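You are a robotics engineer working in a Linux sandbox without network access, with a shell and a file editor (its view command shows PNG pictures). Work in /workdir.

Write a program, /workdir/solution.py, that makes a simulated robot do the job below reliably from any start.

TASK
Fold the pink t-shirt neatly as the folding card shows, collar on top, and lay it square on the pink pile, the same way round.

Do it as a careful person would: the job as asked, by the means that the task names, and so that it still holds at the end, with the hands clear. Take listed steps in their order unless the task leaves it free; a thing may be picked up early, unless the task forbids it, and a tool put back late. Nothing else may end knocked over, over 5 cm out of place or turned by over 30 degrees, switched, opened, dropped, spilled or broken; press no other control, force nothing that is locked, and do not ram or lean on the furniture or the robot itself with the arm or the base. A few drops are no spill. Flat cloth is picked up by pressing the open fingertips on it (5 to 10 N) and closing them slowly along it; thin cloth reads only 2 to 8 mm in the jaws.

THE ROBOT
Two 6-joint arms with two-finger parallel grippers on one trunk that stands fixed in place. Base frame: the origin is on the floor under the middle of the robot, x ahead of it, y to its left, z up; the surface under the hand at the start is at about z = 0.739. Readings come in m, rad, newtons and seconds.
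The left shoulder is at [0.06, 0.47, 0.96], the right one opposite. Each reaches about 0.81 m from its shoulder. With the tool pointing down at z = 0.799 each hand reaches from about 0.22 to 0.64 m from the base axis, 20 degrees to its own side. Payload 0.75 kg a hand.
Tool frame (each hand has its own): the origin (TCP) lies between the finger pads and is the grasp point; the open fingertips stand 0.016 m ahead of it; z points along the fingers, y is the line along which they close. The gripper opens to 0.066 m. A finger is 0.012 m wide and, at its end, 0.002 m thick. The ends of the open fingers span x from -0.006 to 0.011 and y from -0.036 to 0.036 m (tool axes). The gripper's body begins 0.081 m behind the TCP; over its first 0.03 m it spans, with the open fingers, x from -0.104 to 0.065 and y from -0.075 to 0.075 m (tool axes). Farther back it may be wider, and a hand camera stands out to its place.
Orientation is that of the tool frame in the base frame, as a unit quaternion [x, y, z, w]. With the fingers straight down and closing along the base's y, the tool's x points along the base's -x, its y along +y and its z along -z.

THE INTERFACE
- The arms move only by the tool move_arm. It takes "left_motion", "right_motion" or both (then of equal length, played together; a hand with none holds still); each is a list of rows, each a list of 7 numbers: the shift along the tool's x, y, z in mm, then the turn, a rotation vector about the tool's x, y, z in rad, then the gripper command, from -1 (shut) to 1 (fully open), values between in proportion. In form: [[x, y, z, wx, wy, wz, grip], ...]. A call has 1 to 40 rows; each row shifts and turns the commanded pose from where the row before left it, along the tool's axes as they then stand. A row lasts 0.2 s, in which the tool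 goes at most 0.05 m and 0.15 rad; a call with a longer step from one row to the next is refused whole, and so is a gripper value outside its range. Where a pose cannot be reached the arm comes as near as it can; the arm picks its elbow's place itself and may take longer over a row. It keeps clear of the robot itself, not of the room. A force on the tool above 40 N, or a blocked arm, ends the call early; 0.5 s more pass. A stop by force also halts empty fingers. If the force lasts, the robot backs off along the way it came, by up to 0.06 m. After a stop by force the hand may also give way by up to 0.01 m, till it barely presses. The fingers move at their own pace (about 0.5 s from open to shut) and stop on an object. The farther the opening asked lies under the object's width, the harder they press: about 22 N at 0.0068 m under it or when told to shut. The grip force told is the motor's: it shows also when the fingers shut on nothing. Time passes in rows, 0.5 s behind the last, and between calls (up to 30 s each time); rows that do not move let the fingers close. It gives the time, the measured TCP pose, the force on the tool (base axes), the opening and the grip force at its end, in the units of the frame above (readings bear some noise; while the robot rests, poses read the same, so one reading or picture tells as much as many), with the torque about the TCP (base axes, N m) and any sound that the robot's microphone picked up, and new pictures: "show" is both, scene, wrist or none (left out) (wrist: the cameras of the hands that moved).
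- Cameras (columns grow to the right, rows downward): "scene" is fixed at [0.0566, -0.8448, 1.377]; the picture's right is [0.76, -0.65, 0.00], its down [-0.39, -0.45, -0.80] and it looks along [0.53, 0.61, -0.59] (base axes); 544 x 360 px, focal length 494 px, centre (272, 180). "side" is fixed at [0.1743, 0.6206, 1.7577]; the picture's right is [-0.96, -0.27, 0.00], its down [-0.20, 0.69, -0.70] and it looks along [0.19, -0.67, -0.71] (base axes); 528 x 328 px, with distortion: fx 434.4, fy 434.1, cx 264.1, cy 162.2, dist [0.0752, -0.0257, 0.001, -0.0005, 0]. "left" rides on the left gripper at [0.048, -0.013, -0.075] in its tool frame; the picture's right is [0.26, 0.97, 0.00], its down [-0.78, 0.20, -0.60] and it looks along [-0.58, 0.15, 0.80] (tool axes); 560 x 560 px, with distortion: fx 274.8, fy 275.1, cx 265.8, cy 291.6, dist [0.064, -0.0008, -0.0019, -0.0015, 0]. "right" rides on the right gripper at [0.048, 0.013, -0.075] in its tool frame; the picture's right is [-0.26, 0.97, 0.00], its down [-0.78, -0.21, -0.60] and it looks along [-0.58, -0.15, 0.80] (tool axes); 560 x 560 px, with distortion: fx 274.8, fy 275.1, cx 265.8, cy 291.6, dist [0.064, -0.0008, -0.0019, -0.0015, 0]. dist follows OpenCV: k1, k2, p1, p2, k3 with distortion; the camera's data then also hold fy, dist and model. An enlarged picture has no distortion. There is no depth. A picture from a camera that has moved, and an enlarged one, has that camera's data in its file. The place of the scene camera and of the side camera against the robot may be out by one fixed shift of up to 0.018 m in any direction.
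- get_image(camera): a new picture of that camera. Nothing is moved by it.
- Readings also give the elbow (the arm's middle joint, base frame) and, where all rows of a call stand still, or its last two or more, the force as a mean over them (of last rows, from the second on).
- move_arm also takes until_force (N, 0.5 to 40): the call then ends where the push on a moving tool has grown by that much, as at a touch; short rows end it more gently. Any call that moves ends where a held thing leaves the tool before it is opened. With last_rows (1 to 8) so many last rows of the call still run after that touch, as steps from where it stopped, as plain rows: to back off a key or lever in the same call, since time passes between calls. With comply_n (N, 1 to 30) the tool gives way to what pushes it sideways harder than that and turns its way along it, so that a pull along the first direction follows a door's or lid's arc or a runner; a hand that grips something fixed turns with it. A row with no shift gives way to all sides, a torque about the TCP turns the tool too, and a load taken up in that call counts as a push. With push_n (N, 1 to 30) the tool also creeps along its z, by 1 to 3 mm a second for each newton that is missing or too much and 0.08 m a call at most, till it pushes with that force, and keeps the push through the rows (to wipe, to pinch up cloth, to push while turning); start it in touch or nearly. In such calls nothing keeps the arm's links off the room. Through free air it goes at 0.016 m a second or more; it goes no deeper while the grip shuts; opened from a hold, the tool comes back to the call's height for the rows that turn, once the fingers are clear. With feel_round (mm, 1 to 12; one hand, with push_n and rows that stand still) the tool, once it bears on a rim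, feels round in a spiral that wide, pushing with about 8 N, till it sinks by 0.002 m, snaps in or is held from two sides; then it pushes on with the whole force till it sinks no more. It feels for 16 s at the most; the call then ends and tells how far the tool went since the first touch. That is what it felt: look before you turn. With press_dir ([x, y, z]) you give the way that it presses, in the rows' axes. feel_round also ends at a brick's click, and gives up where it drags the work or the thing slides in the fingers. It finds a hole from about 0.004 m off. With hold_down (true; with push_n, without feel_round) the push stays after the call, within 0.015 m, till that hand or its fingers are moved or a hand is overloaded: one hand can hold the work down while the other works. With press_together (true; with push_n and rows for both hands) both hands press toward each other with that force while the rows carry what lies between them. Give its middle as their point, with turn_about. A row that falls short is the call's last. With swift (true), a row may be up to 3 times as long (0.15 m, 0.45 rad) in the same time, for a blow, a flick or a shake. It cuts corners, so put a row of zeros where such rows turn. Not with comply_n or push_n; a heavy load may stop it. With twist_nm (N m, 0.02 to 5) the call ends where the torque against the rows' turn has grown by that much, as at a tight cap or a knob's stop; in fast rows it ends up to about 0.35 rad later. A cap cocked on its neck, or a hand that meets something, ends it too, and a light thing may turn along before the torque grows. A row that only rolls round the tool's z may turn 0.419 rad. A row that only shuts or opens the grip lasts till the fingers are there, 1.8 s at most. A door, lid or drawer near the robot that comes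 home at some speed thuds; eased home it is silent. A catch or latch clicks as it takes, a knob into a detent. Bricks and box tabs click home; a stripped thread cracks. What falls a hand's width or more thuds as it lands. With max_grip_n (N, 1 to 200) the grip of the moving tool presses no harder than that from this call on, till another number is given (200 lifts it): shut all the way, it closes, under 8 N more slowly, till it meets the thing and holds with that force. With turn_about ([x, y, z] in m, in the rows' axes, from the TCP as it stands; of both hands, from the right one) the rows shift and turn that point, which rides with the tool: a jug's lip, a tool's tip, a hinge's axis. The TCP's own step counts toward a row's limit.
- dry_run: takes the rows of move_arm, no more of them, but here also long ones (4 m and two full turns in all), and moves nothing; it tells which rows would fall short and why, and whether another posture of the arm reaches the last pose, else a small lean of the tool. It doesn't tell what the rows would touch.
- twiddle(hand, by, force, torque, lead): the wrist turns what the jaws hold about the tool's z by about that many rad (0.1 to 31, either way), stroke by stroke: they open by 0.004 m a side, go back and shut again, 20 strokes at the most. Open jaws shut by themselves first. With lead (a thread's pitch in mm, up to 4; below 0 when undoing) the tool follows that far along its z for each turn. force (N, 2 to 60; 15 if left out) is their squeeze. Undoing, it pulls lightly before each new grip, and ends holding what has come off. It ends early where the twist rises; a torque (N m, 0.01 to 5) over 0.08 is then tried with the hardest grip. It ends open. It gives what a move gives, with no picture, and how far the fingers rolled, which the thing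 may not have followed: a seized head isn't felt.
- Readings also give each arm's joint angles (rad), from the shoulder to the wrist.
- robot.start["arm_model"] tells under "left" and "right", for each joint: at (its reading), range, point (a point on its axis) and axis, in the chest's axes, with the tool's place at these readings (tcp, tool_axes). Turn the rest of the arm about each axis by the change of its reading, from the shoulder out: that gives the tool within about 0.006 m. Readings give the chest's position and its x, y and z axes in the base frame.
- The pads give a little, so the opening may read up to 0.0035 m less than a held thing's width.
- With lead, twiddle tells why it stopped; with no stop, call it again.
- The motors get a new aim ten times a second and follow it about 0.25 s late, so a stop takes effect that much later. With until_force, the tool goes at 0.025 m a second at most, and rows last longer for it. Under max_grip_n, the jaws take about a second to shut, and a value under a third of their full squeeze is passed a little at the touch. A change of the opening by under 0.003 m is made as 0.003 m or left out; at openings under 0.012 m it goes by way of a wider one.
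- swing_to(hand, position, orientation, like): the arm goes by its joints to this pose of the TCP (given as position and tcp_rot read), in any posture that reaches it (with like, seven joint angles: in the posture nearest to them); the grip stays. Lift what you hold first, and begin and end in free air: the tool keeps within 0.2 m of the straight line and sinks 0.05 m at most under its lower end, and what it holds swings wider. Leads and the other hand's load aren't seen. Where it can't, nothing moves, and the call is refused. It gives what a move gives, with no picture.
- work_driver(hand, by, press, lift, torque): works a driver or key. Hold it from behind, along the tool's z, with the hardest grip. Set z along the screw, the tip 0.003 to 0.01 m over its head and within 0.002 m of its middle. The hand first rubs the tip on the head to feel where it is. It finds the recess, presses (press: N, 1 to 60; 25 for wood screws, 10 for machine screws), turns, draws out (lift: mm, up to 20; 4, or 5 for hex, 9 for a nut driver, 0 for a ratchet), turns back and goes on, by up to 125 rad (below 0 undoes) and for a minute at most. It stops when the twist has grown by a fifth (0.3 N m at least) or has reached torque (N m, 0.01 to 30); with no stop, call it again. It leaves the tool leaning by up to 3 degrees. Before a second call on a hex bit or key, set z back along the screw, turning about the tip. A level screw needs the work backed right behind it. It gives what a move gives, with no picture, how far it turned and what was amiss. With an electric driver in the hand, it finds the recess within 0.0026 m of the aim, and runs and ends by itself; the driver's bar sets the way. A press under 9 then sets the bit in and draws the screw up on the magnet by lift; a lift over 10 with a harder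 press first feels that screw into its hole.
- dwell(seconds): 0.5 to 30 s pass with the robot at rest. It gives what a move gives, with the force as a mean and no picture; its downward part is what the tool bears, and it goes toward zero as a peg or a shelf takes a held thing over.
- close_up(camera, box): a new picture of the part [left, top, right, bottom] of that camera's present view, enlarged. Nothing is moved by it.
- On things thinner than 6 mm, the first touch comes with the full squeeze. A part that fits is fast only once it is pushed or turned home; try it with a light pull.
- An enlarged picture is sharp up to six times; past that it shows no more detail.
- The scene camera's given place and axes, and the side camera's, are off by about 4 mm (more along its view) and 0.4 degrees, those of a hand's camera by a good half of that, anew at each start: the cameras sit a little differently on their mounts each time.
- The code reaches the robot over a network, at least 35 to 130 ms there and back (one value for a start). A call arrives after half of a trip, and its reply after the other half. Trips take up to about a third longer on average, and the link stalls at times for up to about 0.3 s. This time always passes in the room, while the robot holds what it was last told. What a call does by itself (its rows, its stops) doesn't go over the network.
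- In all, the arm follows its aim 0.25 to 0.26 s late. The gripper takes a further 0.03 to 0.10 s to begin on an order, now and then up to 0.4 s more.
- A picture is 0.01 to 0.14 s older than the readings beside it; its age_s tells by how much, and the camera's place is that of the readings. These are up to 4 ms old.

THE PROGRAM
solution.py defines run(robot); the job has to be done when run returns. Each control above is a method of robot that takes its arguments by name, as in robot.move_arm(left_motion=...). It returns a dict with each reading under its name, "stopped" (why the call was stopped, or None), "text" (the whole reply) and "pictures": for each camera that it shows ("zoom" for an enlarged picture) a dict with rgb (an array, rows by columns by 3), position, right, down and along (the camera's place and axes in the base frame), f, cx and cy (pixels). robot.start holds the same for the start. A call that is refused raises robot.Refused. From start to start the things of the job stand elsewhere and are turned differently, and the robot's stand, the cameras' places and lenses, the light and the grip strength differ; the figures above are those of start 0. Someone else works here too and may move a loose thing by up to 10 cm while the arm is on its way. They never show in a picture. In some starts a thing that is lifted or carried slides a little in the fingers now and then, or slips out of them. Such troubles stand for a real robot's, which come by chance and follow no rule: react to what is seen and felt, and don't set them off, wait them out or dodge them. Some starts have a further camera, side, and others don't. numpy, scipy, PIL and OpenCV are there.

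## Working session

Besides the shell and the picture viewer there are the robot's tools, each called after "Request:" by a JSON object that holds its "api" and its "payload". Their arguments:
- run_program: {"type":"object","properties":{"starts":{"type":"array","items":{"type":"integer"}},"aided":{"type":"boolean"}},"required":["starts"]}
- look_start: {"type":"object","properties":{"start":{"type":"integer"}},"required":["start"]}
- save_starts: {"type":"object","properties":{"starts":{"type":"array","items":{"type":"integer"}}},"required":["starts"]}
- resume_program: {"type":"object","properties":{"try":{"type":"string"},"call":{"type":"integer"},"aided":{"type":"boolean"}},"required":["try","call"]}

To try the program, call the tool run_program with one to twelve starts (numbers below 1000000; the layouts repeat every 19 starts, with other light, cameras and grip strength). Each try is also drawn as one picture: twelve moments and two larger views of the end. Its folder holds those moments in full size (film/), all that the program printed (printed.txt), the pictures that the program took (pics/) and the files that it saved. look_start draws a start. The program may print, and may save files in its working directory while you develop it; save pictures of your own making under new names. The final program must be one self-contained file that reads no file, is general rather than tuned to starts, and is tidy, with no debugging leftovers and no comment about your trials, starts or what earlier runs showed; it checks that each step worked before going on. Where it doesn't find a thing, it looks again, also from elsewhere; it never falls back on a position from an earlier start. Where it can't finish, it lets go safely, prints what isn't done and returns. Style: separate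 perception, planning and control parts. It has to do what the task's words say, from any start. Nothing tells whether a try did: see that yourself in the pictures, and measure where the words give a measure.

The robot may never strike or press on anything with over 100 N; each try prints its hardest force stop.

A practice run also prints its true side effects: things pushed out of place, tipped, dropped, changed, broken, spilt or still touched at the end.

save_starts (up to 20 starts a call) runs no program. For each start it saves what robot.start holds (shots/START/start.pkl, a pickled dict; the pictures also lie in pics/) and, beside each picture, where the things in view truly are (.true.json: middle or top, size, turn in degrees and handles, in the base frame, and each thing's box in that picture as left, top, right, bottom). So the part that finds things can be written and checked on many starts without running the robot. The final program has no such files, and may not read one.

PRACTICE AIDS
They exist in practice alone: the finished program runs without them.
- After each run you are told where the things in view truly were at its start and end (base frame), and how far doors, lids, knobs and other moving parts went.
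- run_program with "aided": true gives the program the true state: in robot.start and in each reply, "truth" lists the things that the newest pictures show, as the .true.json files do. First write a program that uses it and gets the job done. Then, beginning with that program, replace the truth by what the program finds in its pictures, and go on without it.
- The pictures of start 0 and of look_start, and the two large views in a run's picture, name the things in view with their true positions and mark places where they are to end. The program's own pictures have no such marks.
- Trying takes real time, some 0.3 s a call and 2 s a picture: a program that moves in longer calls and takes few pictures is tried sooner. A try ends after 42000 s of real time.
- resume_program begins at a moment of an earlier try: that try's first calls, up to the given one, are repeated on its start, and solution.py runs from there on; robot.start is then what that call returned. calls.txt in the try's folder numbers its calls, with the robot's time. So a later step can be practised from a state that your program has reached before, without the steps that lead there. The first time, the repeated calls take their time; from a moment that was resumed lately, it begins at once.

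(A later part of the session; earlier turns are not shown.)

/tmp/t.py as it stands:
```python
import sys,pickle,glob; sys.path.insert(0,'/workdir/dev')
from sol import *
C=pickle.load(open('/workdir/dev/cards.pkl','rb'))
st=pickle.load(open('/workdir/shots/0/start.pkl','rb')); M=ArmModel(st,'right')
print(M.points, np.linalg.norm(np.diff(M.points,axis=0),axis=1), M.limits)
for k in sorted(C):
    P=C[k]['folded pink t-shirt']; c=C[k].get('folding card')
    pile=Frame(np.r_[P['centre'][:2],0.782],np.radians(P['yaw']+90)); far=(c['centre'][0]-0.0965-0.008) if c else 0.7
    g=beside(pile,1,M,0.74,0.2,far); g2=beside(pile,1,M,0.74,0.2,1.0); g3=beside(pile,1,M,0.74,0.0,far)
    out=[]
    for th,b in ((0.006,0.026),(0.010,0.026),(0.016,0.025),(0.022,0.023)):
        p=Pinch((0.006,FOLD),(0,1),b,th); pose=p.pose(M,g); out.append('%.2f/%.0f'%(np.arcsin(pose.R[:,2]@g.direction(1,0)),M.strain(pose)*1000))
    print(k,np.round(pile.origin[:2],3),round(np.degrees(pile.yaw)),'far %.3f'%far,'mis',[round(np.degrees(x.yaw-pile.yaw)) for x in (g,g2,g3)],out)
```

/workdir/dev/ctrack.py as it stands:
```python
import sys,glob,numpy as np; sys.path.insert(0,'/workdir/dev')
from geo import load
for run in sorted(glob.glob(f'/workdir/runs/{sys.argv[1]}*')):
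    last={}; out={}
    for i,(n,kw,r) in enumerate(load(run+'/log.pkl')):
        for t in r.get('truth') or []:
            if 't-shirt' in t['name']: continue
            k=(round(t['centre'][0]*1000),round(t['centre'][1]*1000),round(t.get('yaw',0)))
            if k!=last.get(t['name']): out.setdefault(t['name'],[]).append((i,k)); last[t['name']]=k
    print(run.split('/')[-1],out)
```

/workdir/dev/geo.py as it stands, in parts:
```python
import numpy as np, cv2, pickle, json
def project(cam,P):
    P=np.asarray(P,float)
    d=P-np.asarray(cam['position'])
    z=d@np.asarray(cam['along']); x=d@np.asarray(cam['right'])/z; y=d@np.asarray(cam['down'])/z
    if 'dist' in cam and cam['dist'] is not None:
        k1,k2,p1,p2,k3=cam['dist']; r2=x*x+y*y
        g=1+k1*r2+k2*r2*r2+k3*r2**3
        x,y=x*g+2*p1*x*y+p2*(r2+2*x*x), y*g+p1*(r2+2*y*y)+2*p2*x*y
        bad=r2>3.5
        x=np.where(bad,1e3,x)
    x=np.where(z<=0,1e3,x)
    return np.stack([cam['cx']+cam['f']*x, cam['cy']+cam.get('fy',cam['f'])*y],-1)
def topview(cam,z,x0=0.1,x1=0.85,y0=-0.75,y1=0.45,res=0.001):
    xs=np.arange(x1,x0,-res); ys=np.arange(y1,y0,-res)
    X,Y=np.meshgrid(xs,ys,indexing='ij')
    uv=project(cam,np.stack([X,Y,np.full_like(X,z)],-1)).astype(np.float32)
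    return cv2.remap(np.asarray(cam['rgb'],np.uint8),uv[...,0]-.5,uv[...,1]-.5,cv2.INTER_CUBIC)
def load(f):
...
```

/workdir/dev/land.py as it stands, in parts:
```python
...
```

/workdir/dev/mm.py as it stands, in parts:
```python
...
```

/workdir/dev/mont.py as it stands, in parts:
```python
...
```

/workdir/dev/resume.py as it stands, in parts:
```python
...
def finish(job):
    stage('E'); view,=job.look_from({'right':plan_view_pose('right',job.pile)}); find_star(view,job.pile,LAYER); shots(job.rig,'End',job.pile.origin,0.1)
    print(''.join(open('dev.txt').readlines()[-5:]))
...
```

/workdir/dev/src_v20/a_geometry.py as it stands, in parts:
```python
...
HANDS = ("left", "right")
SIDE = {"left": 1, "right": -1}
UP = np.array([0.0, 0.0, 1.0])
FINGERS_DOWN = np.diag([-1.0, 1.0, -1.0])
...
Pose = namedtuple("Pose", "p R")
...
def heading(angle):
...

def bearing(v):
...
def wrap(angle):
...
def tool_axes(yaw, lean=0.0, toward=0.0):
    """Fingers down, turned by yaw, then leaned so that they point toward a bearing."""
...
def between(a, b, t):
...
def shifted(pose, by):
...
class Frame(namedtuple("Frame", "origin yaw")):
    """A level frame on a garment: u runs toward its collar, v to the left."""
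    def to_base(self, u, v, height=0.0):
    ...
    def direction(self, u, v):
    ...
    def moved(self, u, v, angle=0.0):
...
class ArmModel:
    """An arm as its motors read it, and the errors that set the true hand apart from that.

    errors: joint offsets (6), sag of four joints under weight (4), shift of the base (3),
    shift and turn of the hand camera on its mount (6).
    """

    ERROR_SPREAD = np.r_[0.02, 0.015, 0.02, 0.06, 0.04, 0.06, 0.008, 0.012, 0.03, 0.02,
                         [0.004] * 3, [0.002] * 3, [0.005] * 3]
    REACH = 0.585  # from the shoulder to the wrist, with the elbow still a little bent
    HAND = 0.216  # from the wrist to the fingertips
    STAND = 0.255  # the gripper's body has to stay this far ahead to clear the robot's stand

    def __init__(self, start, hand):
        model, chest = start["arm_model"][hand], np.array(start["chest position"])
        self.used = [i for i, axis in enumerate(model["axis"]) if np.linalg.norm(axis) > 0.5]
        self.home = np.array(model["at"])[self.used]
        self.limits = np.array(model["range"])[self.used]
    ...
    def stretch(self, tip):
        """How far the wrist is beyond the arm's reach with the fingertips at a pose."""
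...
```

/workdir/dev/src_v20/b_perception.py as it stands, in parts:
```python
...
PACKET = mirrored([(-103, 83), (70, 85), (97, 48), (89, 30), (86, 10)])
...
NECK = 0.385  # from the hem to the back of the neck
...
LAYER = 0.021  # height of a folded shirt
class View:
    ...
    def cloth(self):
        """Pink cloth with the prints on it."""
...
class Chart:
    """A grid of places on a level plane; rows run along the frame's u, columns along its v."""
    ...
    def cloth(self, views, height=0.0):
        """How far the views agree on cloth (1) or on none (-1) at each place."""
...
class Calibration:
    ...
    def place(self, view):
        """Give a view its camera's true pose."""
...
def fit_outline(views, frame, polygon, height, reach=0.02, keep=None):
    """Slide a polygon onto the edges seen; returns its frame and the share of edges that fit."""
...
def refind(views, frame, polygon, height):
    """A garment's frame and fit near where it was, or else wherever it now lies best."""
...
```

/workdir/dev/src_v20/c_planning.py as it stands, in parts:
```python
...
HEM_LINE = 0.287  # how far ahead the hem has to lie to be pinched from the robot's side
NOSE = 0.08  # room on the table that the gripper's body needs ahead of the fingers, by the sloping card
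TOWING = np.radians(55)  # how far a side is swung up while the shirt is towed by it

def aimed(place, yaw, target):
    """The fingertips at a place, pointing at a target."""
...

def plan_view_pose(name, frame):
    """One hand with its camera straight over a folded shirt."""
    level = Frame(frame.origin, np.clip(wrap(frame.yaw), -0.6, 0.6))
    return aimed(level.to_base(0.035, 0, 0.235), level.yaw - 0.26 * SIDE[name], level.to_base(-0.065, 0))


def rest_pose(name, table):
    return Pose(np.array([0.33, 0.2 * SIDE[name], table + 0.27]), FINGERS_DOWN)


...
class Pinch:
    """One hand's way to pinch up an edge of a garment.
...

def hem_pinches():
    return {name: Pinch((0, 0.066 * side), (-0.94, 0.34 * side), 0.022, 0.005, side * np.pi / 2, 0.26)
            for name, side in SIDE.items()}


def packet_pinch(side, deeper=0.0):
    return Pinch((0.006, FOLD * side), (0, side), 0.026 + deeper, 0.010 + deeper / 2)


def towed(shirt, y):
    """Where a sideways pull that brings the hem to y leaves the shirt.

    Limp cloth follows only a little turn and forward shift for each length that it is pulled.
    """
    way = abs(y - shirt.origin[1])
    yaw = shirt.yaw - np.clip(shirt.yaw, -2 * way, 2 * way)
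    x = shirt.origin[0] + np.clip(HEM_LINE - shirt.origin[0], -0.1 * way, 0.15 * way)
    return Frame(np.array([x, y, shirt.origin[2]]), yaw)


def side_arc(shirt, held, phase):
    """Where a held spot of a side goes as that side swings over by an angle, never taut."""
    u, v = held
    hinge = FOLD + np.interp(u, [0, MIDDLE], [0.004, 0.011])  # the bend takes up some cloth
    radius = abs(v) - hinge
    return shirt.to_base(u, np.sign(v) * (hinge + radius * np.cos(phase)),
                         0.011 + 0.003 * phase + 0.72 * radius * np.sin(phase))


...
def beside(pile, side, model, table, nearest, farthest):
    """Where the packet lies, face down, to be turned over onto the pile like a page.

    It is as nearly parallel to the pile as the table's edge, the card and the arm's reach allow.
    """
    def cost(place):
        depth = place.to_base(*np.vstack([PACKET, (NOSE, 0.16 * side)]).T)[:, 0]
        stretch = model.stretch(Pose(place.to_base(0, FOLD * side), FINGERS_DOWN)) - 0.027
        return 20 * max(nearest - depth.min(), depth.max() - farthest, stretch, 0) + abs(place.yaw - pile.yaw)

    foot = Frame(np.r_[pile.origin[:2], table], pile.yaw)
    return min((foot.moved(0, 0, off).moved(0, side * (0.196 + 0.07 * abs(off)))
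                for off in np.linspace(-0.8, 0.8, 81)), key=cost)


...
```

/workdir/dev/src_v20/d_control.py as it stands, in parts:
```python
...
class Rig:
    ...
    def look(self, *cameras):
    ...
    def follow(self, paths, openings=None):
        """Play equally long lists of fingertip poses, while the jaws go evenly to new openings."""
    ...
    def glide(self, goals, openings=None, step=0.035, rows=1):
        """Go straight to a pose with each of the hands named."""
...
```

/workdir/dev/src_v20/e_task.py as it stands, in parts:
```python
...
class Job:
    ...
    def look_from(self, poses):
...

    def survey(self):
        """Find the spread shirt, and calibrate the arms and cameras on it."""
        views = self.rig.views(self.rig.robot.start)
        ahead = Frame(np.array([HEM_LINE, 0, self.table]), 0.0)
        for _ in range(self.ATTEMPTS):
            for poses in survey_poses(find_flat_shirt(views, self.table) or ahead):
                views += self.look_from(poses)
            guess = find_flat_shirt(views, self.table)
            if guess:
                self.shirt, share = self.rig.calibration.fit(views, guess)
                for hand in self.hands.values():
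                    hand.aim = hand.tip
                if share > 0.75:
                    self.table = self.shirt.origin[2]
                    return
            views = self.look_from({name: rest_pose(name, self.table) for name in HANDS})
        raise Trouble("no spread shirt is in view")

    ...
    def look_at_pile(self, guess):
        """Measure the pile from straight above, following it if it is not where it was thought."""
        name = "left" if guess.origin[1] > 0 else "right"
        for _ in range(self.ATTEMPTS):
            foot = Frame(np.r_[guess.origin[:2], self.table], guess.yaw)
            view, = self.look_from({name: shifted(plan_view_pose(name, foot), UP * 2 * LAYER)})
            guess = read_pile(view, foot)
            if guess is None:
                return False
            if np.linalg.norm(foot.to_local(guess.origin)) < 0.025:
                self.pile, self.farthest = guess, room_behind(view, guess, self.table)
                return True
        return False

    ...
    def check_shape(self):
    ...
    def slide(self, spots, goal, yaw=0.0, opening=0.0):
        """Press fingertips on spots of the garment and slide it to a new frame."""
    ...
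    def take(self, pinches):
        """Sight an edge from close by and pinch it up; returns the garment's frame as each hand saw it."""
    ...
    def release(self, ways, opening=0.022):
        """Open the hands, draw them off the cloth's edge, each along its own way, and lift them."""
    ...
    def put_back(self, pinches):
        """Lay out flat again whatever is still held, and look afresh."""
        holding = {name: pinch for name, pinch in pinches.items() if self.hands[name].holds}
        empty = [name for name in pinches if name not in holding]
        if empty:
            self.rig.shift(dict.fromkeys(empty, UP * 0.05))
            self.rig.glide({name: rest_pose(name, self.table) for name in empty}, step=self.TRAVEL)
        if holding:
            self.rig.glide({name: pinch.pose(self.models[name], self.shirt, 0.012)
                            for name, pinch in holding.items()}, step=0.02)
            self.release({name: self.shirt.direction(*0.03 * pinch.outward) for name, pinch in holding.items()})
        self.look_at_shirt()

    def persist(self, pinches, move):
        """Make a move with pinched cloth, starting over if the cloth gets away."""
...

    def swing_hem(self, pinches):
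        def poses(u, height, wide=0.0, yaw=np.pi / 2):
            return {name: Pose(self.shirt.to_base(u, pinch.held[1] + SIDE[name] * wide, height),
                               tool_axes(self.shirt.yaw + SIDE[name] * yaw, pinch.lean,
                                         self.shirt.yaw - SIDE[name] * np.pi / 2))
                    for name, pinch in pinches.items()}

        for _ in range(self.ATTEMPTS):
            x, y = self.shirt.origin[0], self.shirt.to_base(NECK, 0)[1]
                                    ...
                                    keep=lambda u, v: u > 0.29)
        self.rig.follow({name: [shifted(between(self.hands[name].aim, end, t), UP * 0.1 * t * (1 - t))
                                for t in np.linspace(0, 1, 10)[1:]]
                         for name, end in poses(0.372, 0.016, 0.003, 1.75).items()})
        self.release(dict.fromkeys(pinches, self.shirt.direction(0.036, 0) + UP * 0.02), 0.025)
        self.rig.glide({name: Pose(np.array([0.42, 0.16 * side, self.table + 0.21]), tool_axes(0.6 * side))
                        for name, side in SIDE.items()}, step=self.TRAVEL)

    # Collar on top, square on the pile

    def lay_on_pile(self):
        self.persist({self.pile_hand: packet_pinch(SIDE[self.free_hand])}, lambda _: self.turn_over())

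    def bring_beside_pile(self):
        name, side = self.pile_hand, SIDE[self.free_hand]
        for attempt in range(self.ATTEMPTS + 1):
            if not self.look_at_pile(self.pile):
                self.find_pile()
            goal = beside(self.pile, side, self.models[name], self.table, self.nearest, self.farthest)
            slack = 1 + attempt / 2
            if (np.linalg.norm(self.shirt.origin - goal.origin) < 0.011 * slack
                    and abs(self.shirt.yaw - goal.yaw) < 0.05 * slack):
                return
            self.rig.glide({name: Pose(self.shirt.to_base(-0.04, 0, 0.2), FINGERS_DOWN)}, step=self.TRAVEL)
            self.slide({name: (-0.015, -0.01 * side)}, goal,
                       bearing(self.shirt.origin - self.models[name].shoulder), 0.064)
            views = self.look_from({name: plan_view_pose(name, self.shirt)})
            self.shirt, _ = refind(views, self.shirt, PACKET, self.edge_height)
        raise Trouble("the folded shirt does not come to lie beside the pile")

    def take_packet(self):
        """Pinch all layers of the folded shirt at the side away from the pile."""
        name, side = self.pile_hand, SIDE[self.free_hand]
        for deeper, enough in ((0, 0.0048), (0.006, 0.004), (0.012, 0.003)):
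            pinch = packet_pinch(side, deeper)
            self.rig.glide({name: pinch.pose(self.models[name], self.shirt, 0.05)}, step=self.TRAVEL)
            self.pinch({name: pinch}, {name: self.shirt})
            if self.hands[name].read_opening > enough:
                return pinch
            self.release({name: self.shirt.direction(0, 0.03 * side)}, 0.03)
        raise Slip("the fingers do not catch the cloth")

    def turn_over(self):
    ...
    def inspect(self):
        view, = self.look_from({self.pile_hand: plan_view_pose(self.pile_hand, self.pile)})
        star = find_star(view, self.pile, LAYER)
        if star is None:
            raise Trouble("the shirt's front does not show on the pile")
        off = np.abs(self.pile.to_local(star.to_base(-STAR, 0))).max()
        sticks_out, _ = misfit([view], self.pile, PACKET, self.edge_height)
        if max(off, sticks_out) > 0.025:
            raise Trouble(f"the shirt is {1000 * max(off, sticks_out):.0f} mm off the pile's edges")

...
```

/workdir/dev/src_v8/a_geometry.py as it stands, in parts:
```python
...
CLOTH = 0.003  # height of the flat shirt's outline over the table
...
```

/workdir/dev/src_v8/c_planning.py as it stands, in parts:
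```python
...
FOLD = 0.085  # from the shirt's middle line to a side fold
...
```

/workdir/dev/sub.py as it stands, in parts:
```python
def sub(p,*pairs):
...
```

```bash
cd /workdir && python3 - <<'EOF'
import sys; sys.path.insert(0,'dev')
from sub import sub
sub('a_geometry.py',("REACH = 0.585","REACH = 0.592"))
sub('c_planning.py',
 (("def plan_view_pose","def rest_pose"),'''def plan_view_pose(name, model, frame):
    """One hand with its camera as straight over a folded shirt as the arm reaches."""
    level = Frame(frame.origin, np.clip(wrap(frame.yaw), -0.6, 0.6))
    pose = aimed(level.to_base(0.035, 0, 0.235), level.yaw - 0.26 * SIDE[name], level.to_base(-0.065, 0))
    return shifted(pose, heading(bearing(model.shoulder - pose.p)) * 0.8 * max(model.stretch(pose), 0))


'''),
 (("def hem_pinches","def towed"),'''def hem_pinches():
    return {name: Pinch((0, 0.066 * side), (-0.94, 0.34 * side), 0.022, 0.005, side * np.pi / 2, SPLAY)
            for name, side in SIDE.items()}


def hem_poses(shirt, u, height, apart, yaw=np.pi / 2):
    """Both hands side by side over the shirt."""
    return {name: Pose(shirt.to_base(u, side * apart / 2, height),
                       tool_axes(shirt.yaw + side * yaw, SPLAY, shirt.yaw - side * np.pi / 2))
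            for name, side in SIDE.items()}


def spare_reach(model, packet, side):
    return -model.stretch(Pose(packet.to_base(0, FOLD * side), FINGERS_DOWN))


def packet_pinch(model, packet, side, deeper):
    """The more the fingers are tilted, the less they shear the two halves; but it costs reach."""
    tilted = np.interp(spare_reach(model, packet, side), [0.0, 0.09], [0, 1])
    return Pinch((0.006, FOLD * side), (0, side), 0.026 - 0.002 * tilted + deeper,
                 0.008 + 0.013 * tilted + deeper / 2)


'''),
 ("TOWING = ","SPLAY = 0.26  # lean that keeps the grippers apart when they work side by side\nTOWING = "),
 ("[0.004, 0.011]","[-0.001, 0.010]"),
 ("        stretch = model.stretch(Pose(place.to_base(0, FOLD * side), FINGERS_DOWN)) - 0.027\n","        stretch = -0.045 - spare_reach(model, place, side)\n"),
 ("(NOSE, 0.16 * side)]","(NOSE + min(spare_reach(model, place, side), 0), 0.16 * side)]"),
)
sub('c_planning.py',
 (("    def cost(place):","    foot = Frame(np.r_[pile"),'''    def cost(place):
        short = max(-spare_reach(model, place, side), 0)  # a lean makes up for some of it
        depth = place.to_base(*np.vstack([PACKET, (NOSE - short, 0.16 * side)]).T)[:, 0]
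        excess = max(nearest - depth.min(), depth.max() - farthest, short - 0.04, 0)
        return 20 * excess + abs(place.yaw - pile.yaw)

'''))
sub('e_task.py',
 ('''    def survey(self):''','''    def look_down_on(self, frame, name):
        return self.look_from({name: plan_view_pose(name, self.models[name], frame)})[0]

    def survey(self):'''),
 ("view, = self.look_from({name: shifted(plan_view_pose(name, foot), UP * 2 * LAYER)})","view = self.look_down_on(Frame(foot.to_base(0, 0, 2 * LAYER), foot.yaw), name)"),
 ('''            views = self.look_from({name: plan_view_pose(name, self.shirt)})
            self.shirt, _ = refind(views, self.shirt, PACKET, self.edge_height)
''','''            self.shirt, _ = refind([self.look_down_on(self.shirt, name)], self.shirt, PACKET, self.edge_height)
'''),
 ("view, = self.look_from({self.pile_hand: plan_view_pose(self.pile_hand, self.pile)})","view = self.look_down_on(self.pile, self.pile_hand)"),
 ("empty = [name for name in pinches if name not in holding]","empty = [name for name in HANDS if name not in holding]"),
 ("self.persist({self.pile_hand: packet_pinch(SIDE[self.free_hand])}, lambda _: self.turn_over())","self.persist({}, lambda _: self.turn_over())"),
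 ("packet_pinch(side, deeper)","packet_pinch(self.models[name], self.shirt, side, deeper)"),
 (("    def swing_hem(self, pinches):","    # Collar on top"),'''    def offer_hem(self):
        """Slide the shirt to where both hands get at its hem."""
        for _ in range(self.ATTEMPTS):
            x, y = self.shirt.origin[0], self.shirt.to_base(NECK, 0)[1]
            if x > HEM_LINE - 0.012 and abs(y) < 0.045:
                return
            self.slide({"left": (max(0.06, 0.3 - x), 0.0), "right": (0.35, 0.0)},
                       Frame(np.array([max(x, HEM_LINE + 0.003), 0, self.table]), 0.0))
            self.check_shape()

    def swing_hem(self, pinches):
        """Lift the hem, which draws the collar nearer, and lay it on the shoulders."""
        self.offer_hem()
        self.rig.glide(hem_poses(self.shirt, 0.08, 0.16, 0.26, 0.0), step=self.TRAVEL)
        self.rig.glide(hem_poses(self.shirt, 0.03, 0.10, 0.22, 1.2), step=self.TRAVEL)
        self.take(pinches)
        apart = np.linalg.norm(self.hands["left"].aim.p - self.hands["right"].aim.p)
        self.rig.glide(hem_poses(self.shirt, 0.0, 0.17, apart), step=0.022)
        self.rig.glide(hem_poses(self.shirt, 0.11, 0.15, apart), step=0.025)
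        views = self.rig.look(*HANDS)
        spine = Chart(self.shirt, (0.12, 0.45), (-0.04, 0.04), 0.002)
        neck = spine.u[np.cumsum(spine.cloth(views, CLOTH).mean(1)).argmax()]
        self.shirt, _ = fit_outline(views, self.shirt.moved(neck - NECK, 0), self.outline, CLOTH,
                                    keep=lambda u, v: u > 0.29)
        self.rig.follow({name: [shifted(between(self.hands[name].aim, end, t), UP * 0.1 * t * (1 - t))
                                for t in np.linspace(0, 1, 10)[1:]]
                         for name, end in hem_poses(self.shirt, 0.374, 0.017, apart + 0.008, 1.75).items()})
        self.release(dict.fromkeys(pinches, self.shirt.direction(0.036, 0) + UP * 0.02), 0.025)
        self.rig.glide({name: Pose(np.array([0.42, 0.16 * side, self.table + 0.21]), tool_axes(0.6 * side))
                        for name, side in SIDE.items()}, step=self.TRAVEL)

'''))
EOF
sed -i "s/view,=job.look_from({'right':plan_view_pose('right',job.pile)})/view=job.look_down_on(job.pile,'right')/" dev/resume.py
dev/build.sh dev/hooks.py; sed -i 's/out=\[\]/p=packet_pinch(M,g,1,0); pose=p.pose(M,g); out=["spare %.3f th %.3f lean %.2f"%(spare_reach(M,g,1),p.thickness,np.arcsin(pose.R[:,2]@g.direction(1,0)))]/' /tmp/t.py; python3 /tmp/t.py; for s in 1 5 6 11; do python3 dev/fake.py $s | grep -v "^call [67] "; done
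```

```text
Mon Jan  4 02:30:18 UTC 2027
[[ 0.0601 -0.4701  0.9119]
 [ 0.0601 -0.4701  0.96  ]
 [ 0.1515 -0.3519  1.2269]
 [ 0.2739 -0.1937  1.2251]
 [ 0.3351 -0.1147  1.2242]
 [ 0.3337 -0.1166  1.1194]] [0.0481     0.30587712 0.2000306  0.09993623 0.10482657] [[-3.05433  3.05433]
 [-1.81514  1.22173]
 [ 0.03491  3.10669]
 [-3.05433  3.05433]
 [-1.8326   2.19911]
 [-3.05433  3.05433]]
0 [ 0.414 -0.42 ] -17 far 0.607 mis [0, 0, 0] ['spare 0.052 th 0.015 lean 0.18', '-0.00/0', '-0.00/0', '0.18/0', '0.42/0']
1 [ 0.5   -0.379] -19 far 0.671 mis [3, 3, 3] ['spare -0.041 th 0.008 lean 0.64', '0.56/0', '0.72/0', '0.80/14', '0.80/36']
2 [ 0.327 -0.517] 3 far 0.574 mis [0, 0, 0] ['spare 0.248 th 0.021 lean -0.00', '-0.00/0', '-0.00/0', '-0.00/0', '-0.00/0']
3 [ 0.379 -0.537] 7 far 0.582 mis [0, 0, 0] ['spare 0.237 th 0.021 lean -0.00', '-0.00/0', '-0.00/0', '-0.00/0', '-0.00/0']
4 [ 0.405 -0.519] -21 far 0.607 mis [0, 0, 0] ['spare 0.098 th 0.021 lean -0.00', '-0.00/0', '-0.00/0', '-0.00/0', '-0.00/0']
5 [ 0.406 -0.392] -25 far 0.619 mis [2, 0, 2] ['spare 0.024 th 0.011 lean 0.32', '0.04/0', '0.24/0', '0.54/0', '0.80/0']
6 [ 0.38  -0.455] -9 far 0.531 mis [0, 0, 0] ['spare 0.125 th 0.021 lean 0.00', '0.00/0', '0.00/0', '0.00/0', '0.00/0']
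7 [ 0.403 -0.452] 22 far 0.615 mis [0, 0, 0] ['spare 0.226 th 0.021 lean 0.00', '0.00/0', '0.00/0', '0.00/0', '0.00/0']
8 [ 0.409 -0.335] -8 far 0.637 mis [0, 0, 0] ['spare 0.025 th 0.012 lean 0.26', '0.02/0', '0.18/0', '0.44/0', '0.68/0']
9 [ 0.409 -0.4  ] 3 far 0.596 mis [0, 0, 0] ['spare 0.108 th 0.021 lean -0.00', '-0.00/0', '-0.00/0', '-0.00/0', '-0.00/0']
10 [ 0.379 -0.407] 3 far 0.593 mis [0, 0, 0] ['spare 0.133 th 0.021 lean -0.00', '-0.00/0', '-0.00/0', '-0.00/0', '-0.00/0']
11 [ 0.374 -0.339] 31 far 0.544 mis [-17, -17, 0] ['spare 0.104 th 0.021 lean -0.00', '-0.00/0', '-0.00/0', '-0.00/0', '-0.00/0']
12 [ 0.405 -0.286] 1 far 0.646 mis [0, 0, 0] ['spare 0.016 th 0.010 lean 0.26', '0.10/0', '0.24/0', '0.48/0', '0.70/0']
13 [ 0.34  -0.482] -19 far 0.580 mis [0, 0, 0] ['spare 0.142 th 0.021 lean -0.00', '-0.00/0', '-0.00/0', '-0.00/0', '-0.00/0']
14 [ 0.388 -0.437] 16 far 0.555 mis [0, 0, 0] ['spare 0.199 th 0.021 lean 0.00', '-0.00/0', '-0.00/0', '0.00/0', '-0.00/0']
15 [ 0.409 -0.549] -33 far 0.671 mis [0, 0, 0] ['spare 0.066 th 0.018 lean 0.10', '0.00/0', '0.00/0', '0.04/0', '0.26/0']
16 [ 0.453 -0.518] 25 far 0.679 mis [0, 0, 0] ['spare 0.249 th 0.021 lean 0.00', '0.00/0', '-0.00/0', '0.00/0', '0.00/0']
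17 [ 0.413 -0.388] -19 far 0.619 mis [0, 0, 0] ['spare 0.028 th 0.012 lean 0.28', '-0.00/0', '0.18/0', '0.46/0', '0.70/0']
18 [ 0.416 -0.388] 29 far 0.612 mis [-3, -3, 0] ['spare 0.180 th 0.021 lean -0.00', '0.00/0', '0.00/0', '0.00/0', '0.00/0']
call 83 right row 15 miss 0.0002 [ 0.27  0.19  2.18 -0.75 -0.04  1.51]
Done: the shirt is folded and lies square on the pile.
clock 186.4 moves 89
Done: the shirt is folded and lies square on the pile.
clock 187.4 moves 90
Done: the shirt is folded and lies square on the pile.
clock 187.6 moves 93
Done: the shirt is folded and lies square on the pile.
clock 172.0 moves 87
```

Request:
{"api": "run_program", "payload": {"starts": [1,2,3,4,6,7,9,11,13,16,17,18], "aided": true}}

```text
start 1: the program ran to its end; ended at 216 s after 149 calls; force stops 0; side effects: none; picture: runs/021_start1/film.png
truly, at the start (base frame, m): pink t-shirt middle [0.425, 0.074, 0.743], its own corners (two of the hem, then the upper outer ends) [[0.234, -0.094, 0.742], [0.208, 0.206, 0.743], [0.506, 0.312, 0.744], [0.546, -0.147, 0.744]], the middle of its top edge [0.604, 0.09, 0.742], 100% lying open; folded pink t-shirt middle [0.5, -0.379, 0.771], turned -109.0 degrees; folded pink t-shirt middle [0.502, -0.377, 0.751], turned -111.0 degrees
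truly, at the end (base frame, m): pink t-shirt middle [0.483, -0.378, 0.794], its own corners (two of the hem, then the upper outer ends) [[0.598, -0.353, 0.789], [0.559, -0.446, 0.791], [0.52, -0.34, 0.791], [0.482, -0.425, 0.8]], the middle of its top edge [0.577, -0.395, 0.79], 27% lying open; folded pink t-shirt middle [0.499, -0.382, 0.771], turned -109.0 degrees; folded pink t-shirt middle [0.502, -0.379, 0.751], turned -111.0 degrees
Done: the shirt is folded and lies square on the pile.

start 2: the program ran to its end; ended at 228 s after 156 calls; force stops 0; side effects: none; picture: runs/021_start2/film.png
truly, at the start (base frame, m): pink t-shirt middle [0.454, -0.11, 0.748], its own corners (two of the hem, then the upper outer ends) [[0.257, -0.27, 0.747], [0.242, 0.03, 0.748], [0.544, 0.125, 0.749], [0.567, -0.335, 0.749]], the middle of its top edge [0.634, -0.101, 0.747], 100% lying open; folded pink t-shirt middle [0.327, -0.517, 0.776], turned -87.0 degrees; folded pink t-shirt middle [0.332, -0.508, 0.756], turned -89.0 degrees
truly, at the end (base frame, m): pink t-shirt middle [0.322, -0.521, 0.799], its own corners (two of the hem, then the upper outer ends) [[0.419, -0.476, 0.792], [0.416, -0.558, 0.794], [0.344, -0.476, 0.796], [0.348, -0.552, 0.797]], the middle of its top edge [0.415, -0.516, 0.796], 27% lying open; folded pink t-shirt middle [0.327, -0.517, 0.776], turned -87.0 degrees; folded pink t-shirt middle [0.332, -0.508, 0.756], turned -89.0 degrees
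Done: the shirt is folded and lies square on the pile.

start 3: the program ran to its end; ended at 216 s after 145 calls; force stops 0; side effects: none; picture: runs/021_start3/film.png
truly, at the start (base frame, m): pink t-shirt middle [0.426, -0.112, 0.736], its own corners (two of the hem, then the upper outer ends) [[0.205, -0.238, 0.736], [0.239, 0.061, 0.736], [0.552, 0.105, 0.737], [0.5, -0.352, 0.737]], the middle of its top edge [0.605, -0.132, 0.735], 100% lying open; folded pink t-shirt middle [0.379, -0.537, 0.764], turned -83.0 degrees; folded pink t-shirt middle [0.385, -0.53, 0.744], turned -86.0 degrees; folding card middle [0.686, -0.485, 0.866], turned -86.0 degrees
truly, at the end (base frame, m): pink t-shirt middle [0.371, -0.545, 0.787], its own corners (two of the hem, then the upper outer ends) [[0.467, -0.489, 0.784], [0.471, -0.585, 0.782], [0.391, -0.502, 0.784], [0.384, -0.579, 0.786]], the middle of its top edge [0.464, -0.528, 0.784], 28% lying open; folded pink t-shirt middle [0.379, -0.537, 0.764], turned -83.0 degrees; folded pink t-shirt middle [0.385, -0.53, 0.744], turned -86.0 degrees
Done: the shirt is folded and lies square on the pile.

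start 4: the program ran to its end; ended at 204 s after 143 calls; force stops 0; side effects: none; picture: runs/021_start4/film.png
truly, at the start (base frame, m): pink t-shirt middle [0.452, -0.059, 0.746], its own corners (two of the hem, then the upper outer ends) [[0.246, -0.208, 0.745], [0.248, 0.093, 0.746], [0.555, 0.17, 0.746], [0.551, -0.29, 0.746]], the middle of its top edge [0.632, -0.06, 0.745], 100% lying open; folded pink t-shirt middle [0.405, -0.519, 0.774], turned -111.0 degrees; folded pink t-shirt middle [0.409, -0.517, 0.753], turned -114.0 degrees
truly, at the end (base frame, m): pink t-shirt middle [0.395, -0.519, 0.796], its own corners (two of the hem, then the upper outer ends) [[0.512, -0.495, 0.794], [0.461, -0.602, 0.791], [0.437, -0.491, 0.792], [0.395, -0.551, 0.795]], the middle of its top edge [0.487, -0.549, 0.792], 30% lying open; folded pink t-shirt middle [0.406, -0.52, 0.774], turned -111.0 degrees; folded pink t-shirt middle [0.409, -0.517, 0.753], turned -114.0 degrees
Done: the shirt is folded and lies square on the pile.

start 6: the program ran to its end; ended at 204 s after 148 calls; force stops 0; side effects: none; picture: runs/021_start6/film.png
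truly, at the start (base frame, m): pink t-shirt middle [0.411, 0.066, 0.746], its own corners (two of the hem, then the upper outer ends) [[0.225, -0.107, 0.745], [0.19, 0.192, 0.746], [0.484, 0.307, 0.746], [0.538, -0.151, 0.746]], the middle of its top edge [0.59, 0.087, 0.745], 100% lying open; folded pink t-shirt middle [0.38, -0.455, 0.774], turned -99.0 degrees; folded pink t-shirt middle [0.385, -0.451, 0.753], turned -101.0 degrees; folding card middle [0.636, -0.406, 0.876], turned -87.0 degrees
truly, at the end (base frame, m): pink t-shirt middle [0.372, -0.458, 0.796], its own corners (two of the hem, then the upper outer ends) [[0.485, -0.427, 0.792], [0.457, -0.531, 0.793], [0.404, -0.423, 0.793], [0.374, -0.493, 0.795]], the middle of its top edge [0.464, -0.47, 0.792], 29% lying open; folded pink t-shirt middle [0.38, -0.455, 0.774], turned -99.0 degrees; folded pink t-shirt middle [0.385, -0.451, 0.753], turned -101.0 degrees; folding card middle [0.636, -0.406, 0.876], turned -87.0 degrees
Done: the shirt is folded and lies square on the pile.

start 7: the program ran to its end; ended at 216 s after 148 calls; force stops 0; side effects: none; picture: runs/021_start7/film.png
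truly, at the start (base frame, m): pink t-shirt middle [0.446, -0.051, 0.744], its own corners (two of the hem, then the upper outer ends) [[0.269, -0.233, 0.744], [0.219, 0.064, 0.744], [0.508, 0.193, 0.745], [0.584, -0.261, 0.745]], the middle of its top edge [0.624, -0.02, 0.744], 100% lying open; folded pink t-shirt middle [0.403, -0.452, 0.772], turned -68.0 degrees; folded pink t-shirt middle [0.405, -0.441, 0.752], turned -71.0 degrees
truly, at the end (base frame, m): pink t-shirt middle [0.398, -0.461, 0.796], its own corners (two of the hem, then the upper outer ends) [[0.471, -0.394, 0.788], [0.493, -0.458, 0.794], [0.407, -0.406, 0.797], [0.421, -0.487, 0.794]], the middle of its top edge [0.488, -0.422, 0.79], 28% lying open; folded pink t-shirt middle [0.403, -0.452, 0.772], turned -68.0 degrees; folded pink t-shirt middle [0.405, -0.441, 0.752], turned -71.0 degrees
Done: the shirt is folded and lies square on the pile.

start 9: the program ran to its end; ended at 214 s after 141 calls; force stops 0; side effects: none; picture: runs/021_start9/film.png
truly, at the start (base frame, m): pink t-shirt middle [0.426, -0.003, 0.738], its own corners (two of the hem, then the upper outer ends) [[0.238, -0.174, 0.738], [0.206, 0.125, 0.739], [0.502, 0.237, 0.739], [0.551, -0.221, 0.739]], the middle of its top edge [0.605, 0.016, 0.738], 100% lying open; folded pink t-shirt middle [0.409, -0.4, 0.767], turned -87.0 degrees; folded pink t-shirt middle [0.414, -0.395, 0.746], turned -89.0 degrees; folding card middle [0.701, -0.404, 0.869], turned -87.0 degrees
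truly, at the end (base frame, m): pink t-shirt middle [0.395, -0.404, 0.789], its own corners (two of the hem, then the upper outer ends) [[0.493, -0.351, 0.785], [0.489, -0.444, 0.781], [0.416, -0.356, 0.787], [0.408, -0.446, 0.797]], the middle of its top edge [0.492, -0.391, 0.787], 28% lying open; folded pink t-shirt middle [0.411, -0.415, 0.767], turned -87.0 degrees; folded pink t-shirt middle [0.415, -0.397, 0.746], turned -89.0 degrees
Done: the shirt is folded and lies square on the pile.

start 11: the program ran to its end; ended at 186 s after 137 calls; force stops 0; side effects: none; picture: runs/021_start11/film.png
truly, at the start (base frame, m): pink t-shirt middle [0.418, 0.121, 0.744], its own corners (two of the hem, then the upper outer ends) [[0.237, -0.058, 0.743], [0.194, 0.24, 0.744], [0.485, 0.363, 0.744], [0.551, -0.093, 0.744]], the middle of its top edge [0.597, 0.146, 0.743], 100% lying open; folded pink t-shirt middle [0.374, -0.339, 0.772], turned -59.0 degrees; folded pink t-shirt middle [0.374, -0.332, 0.751], turned -61.0 degrees
truly, at the end (base frame, m): pink t-shirt middle [0.366, -0.35, 0.795], its own corners (two of the hem, then the upper outer ends) [[0.441, -0.265, 0.791], [0.467, -0.35, 0.789], [0.371, -0.303, 0.792], [0.399, -0.383, 0.797]], the middle of its top edge [0.446, -0.3, 0.794], 28% lying open; folded pink t-shirt middle [0.374, -0.339, 0.772], turned -59.0 degrees; folded pink t-shirt middle [0.374, -0.332, 0.751], turned -61.0 degrees; folding card middle [0.649, -0.389, 0.874], turned -86.0 degrees
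Done: the shirt is folded and lies square on the pile.

start 13: the program ran to its end; ended at 211 s after 151 calls; force stops 0; side effects: none; picture: runs/021_start13/film.png
truly, at the start (base frame, m): pink t-shirt middle [0.405, -0.123, 0.74], its own corners (two of the hem, then the upper outer ends) [[0.182, -0.243, 0.74], [0.223, 0.055, 0.741], [0.537, 0.092, 0.741], [0.474, -0.364, 0.741]], the middle of its top edge [0.584, -0.147, 0.74], 100% lying open; folded pink t-shirt middle [0.34, -0.482, 0.769], turned -109.0 degrees; folded pink t-shirt middle [0.344, -0.479, 0.748], turned -112.0 degrees
truly, at the end (base frame, m): pink t-shirt middle [0.33, -0.48, 0.792], its own corners (two of the hem, then the upper outer ends) [[0.436, -0.468, 0.787], [0.399, -0.549, 0.783], [0.37, -0.448, 0.788], [0.345, -0.522, 0.799]], the middle of its top edge [0.42, -0.509, 0.786], 27% lying open; folded pink t-shirt middle [0.34, -0.482, 0.769], turned -109.0 degrees; folded pink t-shirt middle [0.344, -0.479, 0.748], turned -112.0 degrees
Done: the shirt is folded and lies square on the pile.

start 16: the program ran to its end; ended at 214 s after 157 calls; force stops 0; side effects: none; picture: runs/021_start16/film.png
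truly, at the start (base frame, m): pink t-shirt middle [0.463, -0.007, 0.742], its own corners (two of the hem, then the upper outer ends) [[0.257, -0.155, 0.742], [0.26, 0.146, 0.743], [0.567, 0.222, 0.743], [0.562, -0.238, 0.743]], the middle of its top edge [0.643, -0.009, 0.742], 100% lying open; folded pink t-shirt middle [0.453, -0.518, 0.771], turned -65.0 degrees; folded pink t-shirt middle [0.454, -0.507, 0.75], turned -67.0 degrees
truly, at the end (base frame, m): pink t-shirt middle [0.451, -0.529, 0.793], its own corners (two of the hem, then the upper outer ends) [[0.525, -0.44, 0.788], [0.547, -0.536, 0.784], [0.459, -0.478, 0.79], [0.487, -0.556, 0.796]], the middle of its top edge [0.539, -0.491, 0.788], 28% lying open; folded pink t-shirt middle [0.453, -0.518, 0.771], turned -65.0 degrees; folded pink t-shirt middle [0.454, -0.507, 0.75], turned -67.0 degrees
Done: the shirt is folded and lies square on the pile.

start 17: the program ran to its end; ended at 215 s after 149 calls; force stops 0; side effects: none; picture: runs/021_start17/film.png
truly, at the start (base frame, m): pink t-shirt middle [0.508, -0.069, 0.736], its own corners (two of the hem, then the upper outer ends) [[0.299, -0.214, 0.736], [0.307, 0.087, 0.736], [0.615, 0.159, 0.737], [0.603, -0.302, 0.737]], the middle of its top edge [0.688, -0.073, 0.735], 100% lying open; folded pink t-shirt middle [0.413, -0.388, 0.764], turned -109.0 degrees; folded pink t-shirt middle [0.416, -0.386, 0.744], turned -112.0 degrees
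truly, at the end (base frame, m): pink t-shirt middle [0.4, -0.392, 0.787], its own corners (two of the hem, then the upper outer ends) [[0.514, -0.37, 0.785], [0.464, -0.468, 0.777], [0.439, -0.368, 0.78], [0.4, -0.435, 0.795]], the middle of its top edge [0.489, -0.421, 0.78], 28% lying open; folded pink t-shirt middle [0.413, -0.388, 0.764], turned -109.0 degrees; folded pink t-shirt middle [0.416, -0.386, 0.744], turned -112.0 degrees
Done: the shirt is folded and lies square on the pile.

start 18: the program ran to its end; ended at 214 s after 144 calls; force stops 0; side effects: none; picture: runs/021_start18/film.png
truly, at the start (base frame, m): pink t-shirt middle [0.42, -0.037, 0.747], its own corners (two of the hem, then the upper outer ends) [[0.243, -0.22, 0.747], [0.193, 0.077, 0.747], [0.481, 0.207, 0.748], [0.558, -0.247, 0.748]], the middle of its top edge [0.597, -0.007, 0.747], 100% lying open; folded pink t-shirt middle [0.416, -0.388, 0.775], turned -61.0 degrees; folded pink t-shirt middle [0.417, -0.379, 0.755], turned -63.0 degrees
truly, at the end (base frame, m): pink t-shirt middle [0.41, -0.396, 0.798], its own corners (two of the hem, then the upper outer ends) [[0.478, -0.311, 0.795], [0.511, -0.38, 0.797], [0.408, -0.344, 0.795], [0.446, -0.433, 0.805]], the middle of its top edge [0.489, -0.34, 0.794], 28% lying open; folded pink t-shirt middle [0.416, -0.388, 0.775], turned -61.0 degrees; folded pink t-shirt middle [0.417, -0.379, 0.755], turned -63.0 degrees
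Done: the shirt is folded and lies square on the pile.
```

```bash
cd /workdir; python3 dev/land.py 021; python3 dev/ctrack.py 021; cat > dev/hz.sh <<'EOF'
for f in $(ls -v /workdir/runs/$1_*/dev.txt); do echo "$(echo $f | grep -o 'start[0-9]*') $(grep '^Hx1' $f | sed 's/.*(\[\[/[[/' | sed 's/).*//') | $(grep '^P[0-9]' $f | tail -1| sed 's/.*\]\],//'| sed 's/).*//') | $(sed -n '/== P/,$p' $f | grep -o ' o[0-9]\.[0-9]' | tr -d '\n') $(grep 'E1 true' $f | sed 's/.*\]\],//') $(grep -cE 'TROUBLE|PUTBACK|STOP' $f)"; done
EOF
bash dev/hz.sh 021; python3 dev/mm.py 021 6 300 'P?' E1 El
```

```text
021_start1 n 129 psi -19 plan 8 mis 9 err [-5.  2.] hinge [-20. 121.] | [-12.   4.] 7.5 [11. 12.] ([[84, 60], [78, -41], [6, 47], [-2, -46], [78, 13]], 34)
021_start2 n 135 psi 3 plan -1 mis 0 err [3. 1.] hinge [  7. 114.] | [-1.  2.] 2.7 [17. 24.] ([[94, 36], [87, -46], [19, 40], [19, -36], [88, -4]], 42)
021_start3 n 125 psi 6 plan -0 mis 0 err [ 1. -3.] hinge [  2. 108.] | [-6.  0.] 4.1 [19. 16.] ([[93, 37], [85, -59], [16, 33], [0, -42], [85, -1]], 37)
021_start4 n 125 psi -21 plan 2 mis 5 err [-3.  1.] hinge [ -2. 114.] | [-2.  0.] 3.3 [17. 22.] ([[90, 61], [81, -57], [19, 38], [1, -33], [86, 2]], 39)
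021_start6 n 126 psi -10 plan -0 mis 1 err [-4. -1.] hinge [ -2. 110.] | [-5.  4.] 2.0 [19. 20.] ([[99, 44], [88, -63], [19, 35], [0, -38], [85, -2]], 39)
021_start7 n 129 psi 21 plan -0 mis 0 err [4. 5.] hinge [  4. 115.] | [-1. -2.] 2.4 [15. 22.] ([[85, 28], [81, -39], [21, 41], [4, -39], [90, -4]], 38)
021_start9 n 123 psi 3 plan -0 mis -0 err [-2.  4.] hinge [ -2. 115.] | [-8.  3.] 4.0 [11. 16.] ([[85, 60], [76, -33], [8, 59], [-5, -31], [82, 20]], 35)
021_start11 n 116 psi 30 plan -14 mis -14 err [ 7. -4.] hinge [ 36. 119.] | [-9.  4.] 0.3 [19. 12.] ([[96, 29], [74, -57], [16, 32], [-1, -51], [82, -4]], 39)
021_start13 n 132 psi -20 plan 0 mis 0 err [-2.  2.] hinge [ -1. 114.] | [-2.  1.] 2.0 [10. 24.] ([[86, 44], [78, -44], [17, 42], [18, -36], [84, 1]], 39)
021_start16 n 135 psi 24 plan -0 mis -0 err [4. 1.] hinge [  3. 111.] | [-1. -3.] 0.2 [19. 22.] ([[98, 40], [78, -56], [22, 34], [15, -49], [89, -12]], 32)
021_start17 n 130 psi -20 plan -0 mis 2 err [-4. -4.] hinge [  0. 108.] | [-4.  6.] 7.3 [21. 22.] ([[90, 50], [74, -59], [18, 27], [3, -49], [83, -6]], 41)
021_start18 n 125 psi 28 plan -0 mis -1 err [ 5. -3.] hinge [  5. 108.] | [-4.  4.] 5.5 [ 9. 20.] ([[92, 37], [87, -39], [14, 42], [4, -54], [87, 7]], 35)
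021_start1 {'folding card': [(13, (776, -366, -89))]}
021_start11 {'folding card': [(4, (649, -389, -86))]}
021_start13 {'folding card': [(13, (684, -602, -92))], 'label feeder': [(30, (455, 610, -96))]}
021_start16 {'folding card': [(13, (784, -464, -98))]}
021_start17 {'folding card': [(4, (724, -493, -93))]}
021_start18 {'folding card': [(4, (717, -481, -101))]}
021_start2 {'folding card': [(13, (678, -627, -96))], 'label feeder': [(34, (480, 622, -94))]}
021_start3 {'folding card': [(0, (686, -485, -86))]}
021_start4 {'folding card': [(13, (712, -526, -89))], 'label feeder': [(13, (407, 631, -90))]}
021_start6 {'folding card': [(0, (636, -406, -87))]}
021_start7 {'folding card': [(4, (720, -485, -84))]}
021_start9 {'folding card': [(0, (701, -404, -87))]}
start1 [[381, -45], [377, 27], [304, -54], [294, 48], [380, -11]], 32 |  32 |  o6.5 o5.0  34) 0
start2 [[382, -39], [386, 34], [304, -45], [306, 35], [380, -2]], 34 |  32 |  o6.8 o5.1  42) 0
start3 [[376, -43], [381, 43], [300, -44], [289, 37], [376, -8]], 32 |  33 |  o6.8 o6.1  37) 0
start4 [[384, -52], [379, 40], [312, -44], [294, 32], [384, -5]], 35 |  36 |  o7.3 o6.2  39) 0
start6 [[385, -45], [385, 44], [307, -39], [293, 44], [380, 0]], 32 |  32 |  o7.0 o5.0  39) 0
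start7 [[374, -24], [381, 36], [309, -42], [297, 43], [384, 6]], 32 |  32 |  o7.0 o5.6  38) 0
start9 [[383, -48], [386, 37], [307, -51], [295, 45], [383, -8]], 33 |  34 |  o7.0 o6.2  35) 0
start11 [[387, -34], [388, 47], [313, -38], [304, 55], [385, 0]], 33 |  35 |  o7.9 o6.8  39) 0
start13 [[380, -44], [384, 36], [313, -44], [314, 40], [385, 1]], 33 |  34 |  o6.3 o5.7  39) 0
start16 [[386, -43], [384, 31], [309, -40], [308, 42], [385, -1]], 36 |  34 |  o6.2 o5.0  32) 0
start17 [[382, -45], [382, 47], [309, -41], [301, 48], [385, -3]], 35 |  32 |  o7.4 o6.3  41) 0
start18 [[382, -30], [383, 35], [308, -45], [297, 58], [383, -3]], 35 |  36 |  o8.4 o6.5  35) 0
```

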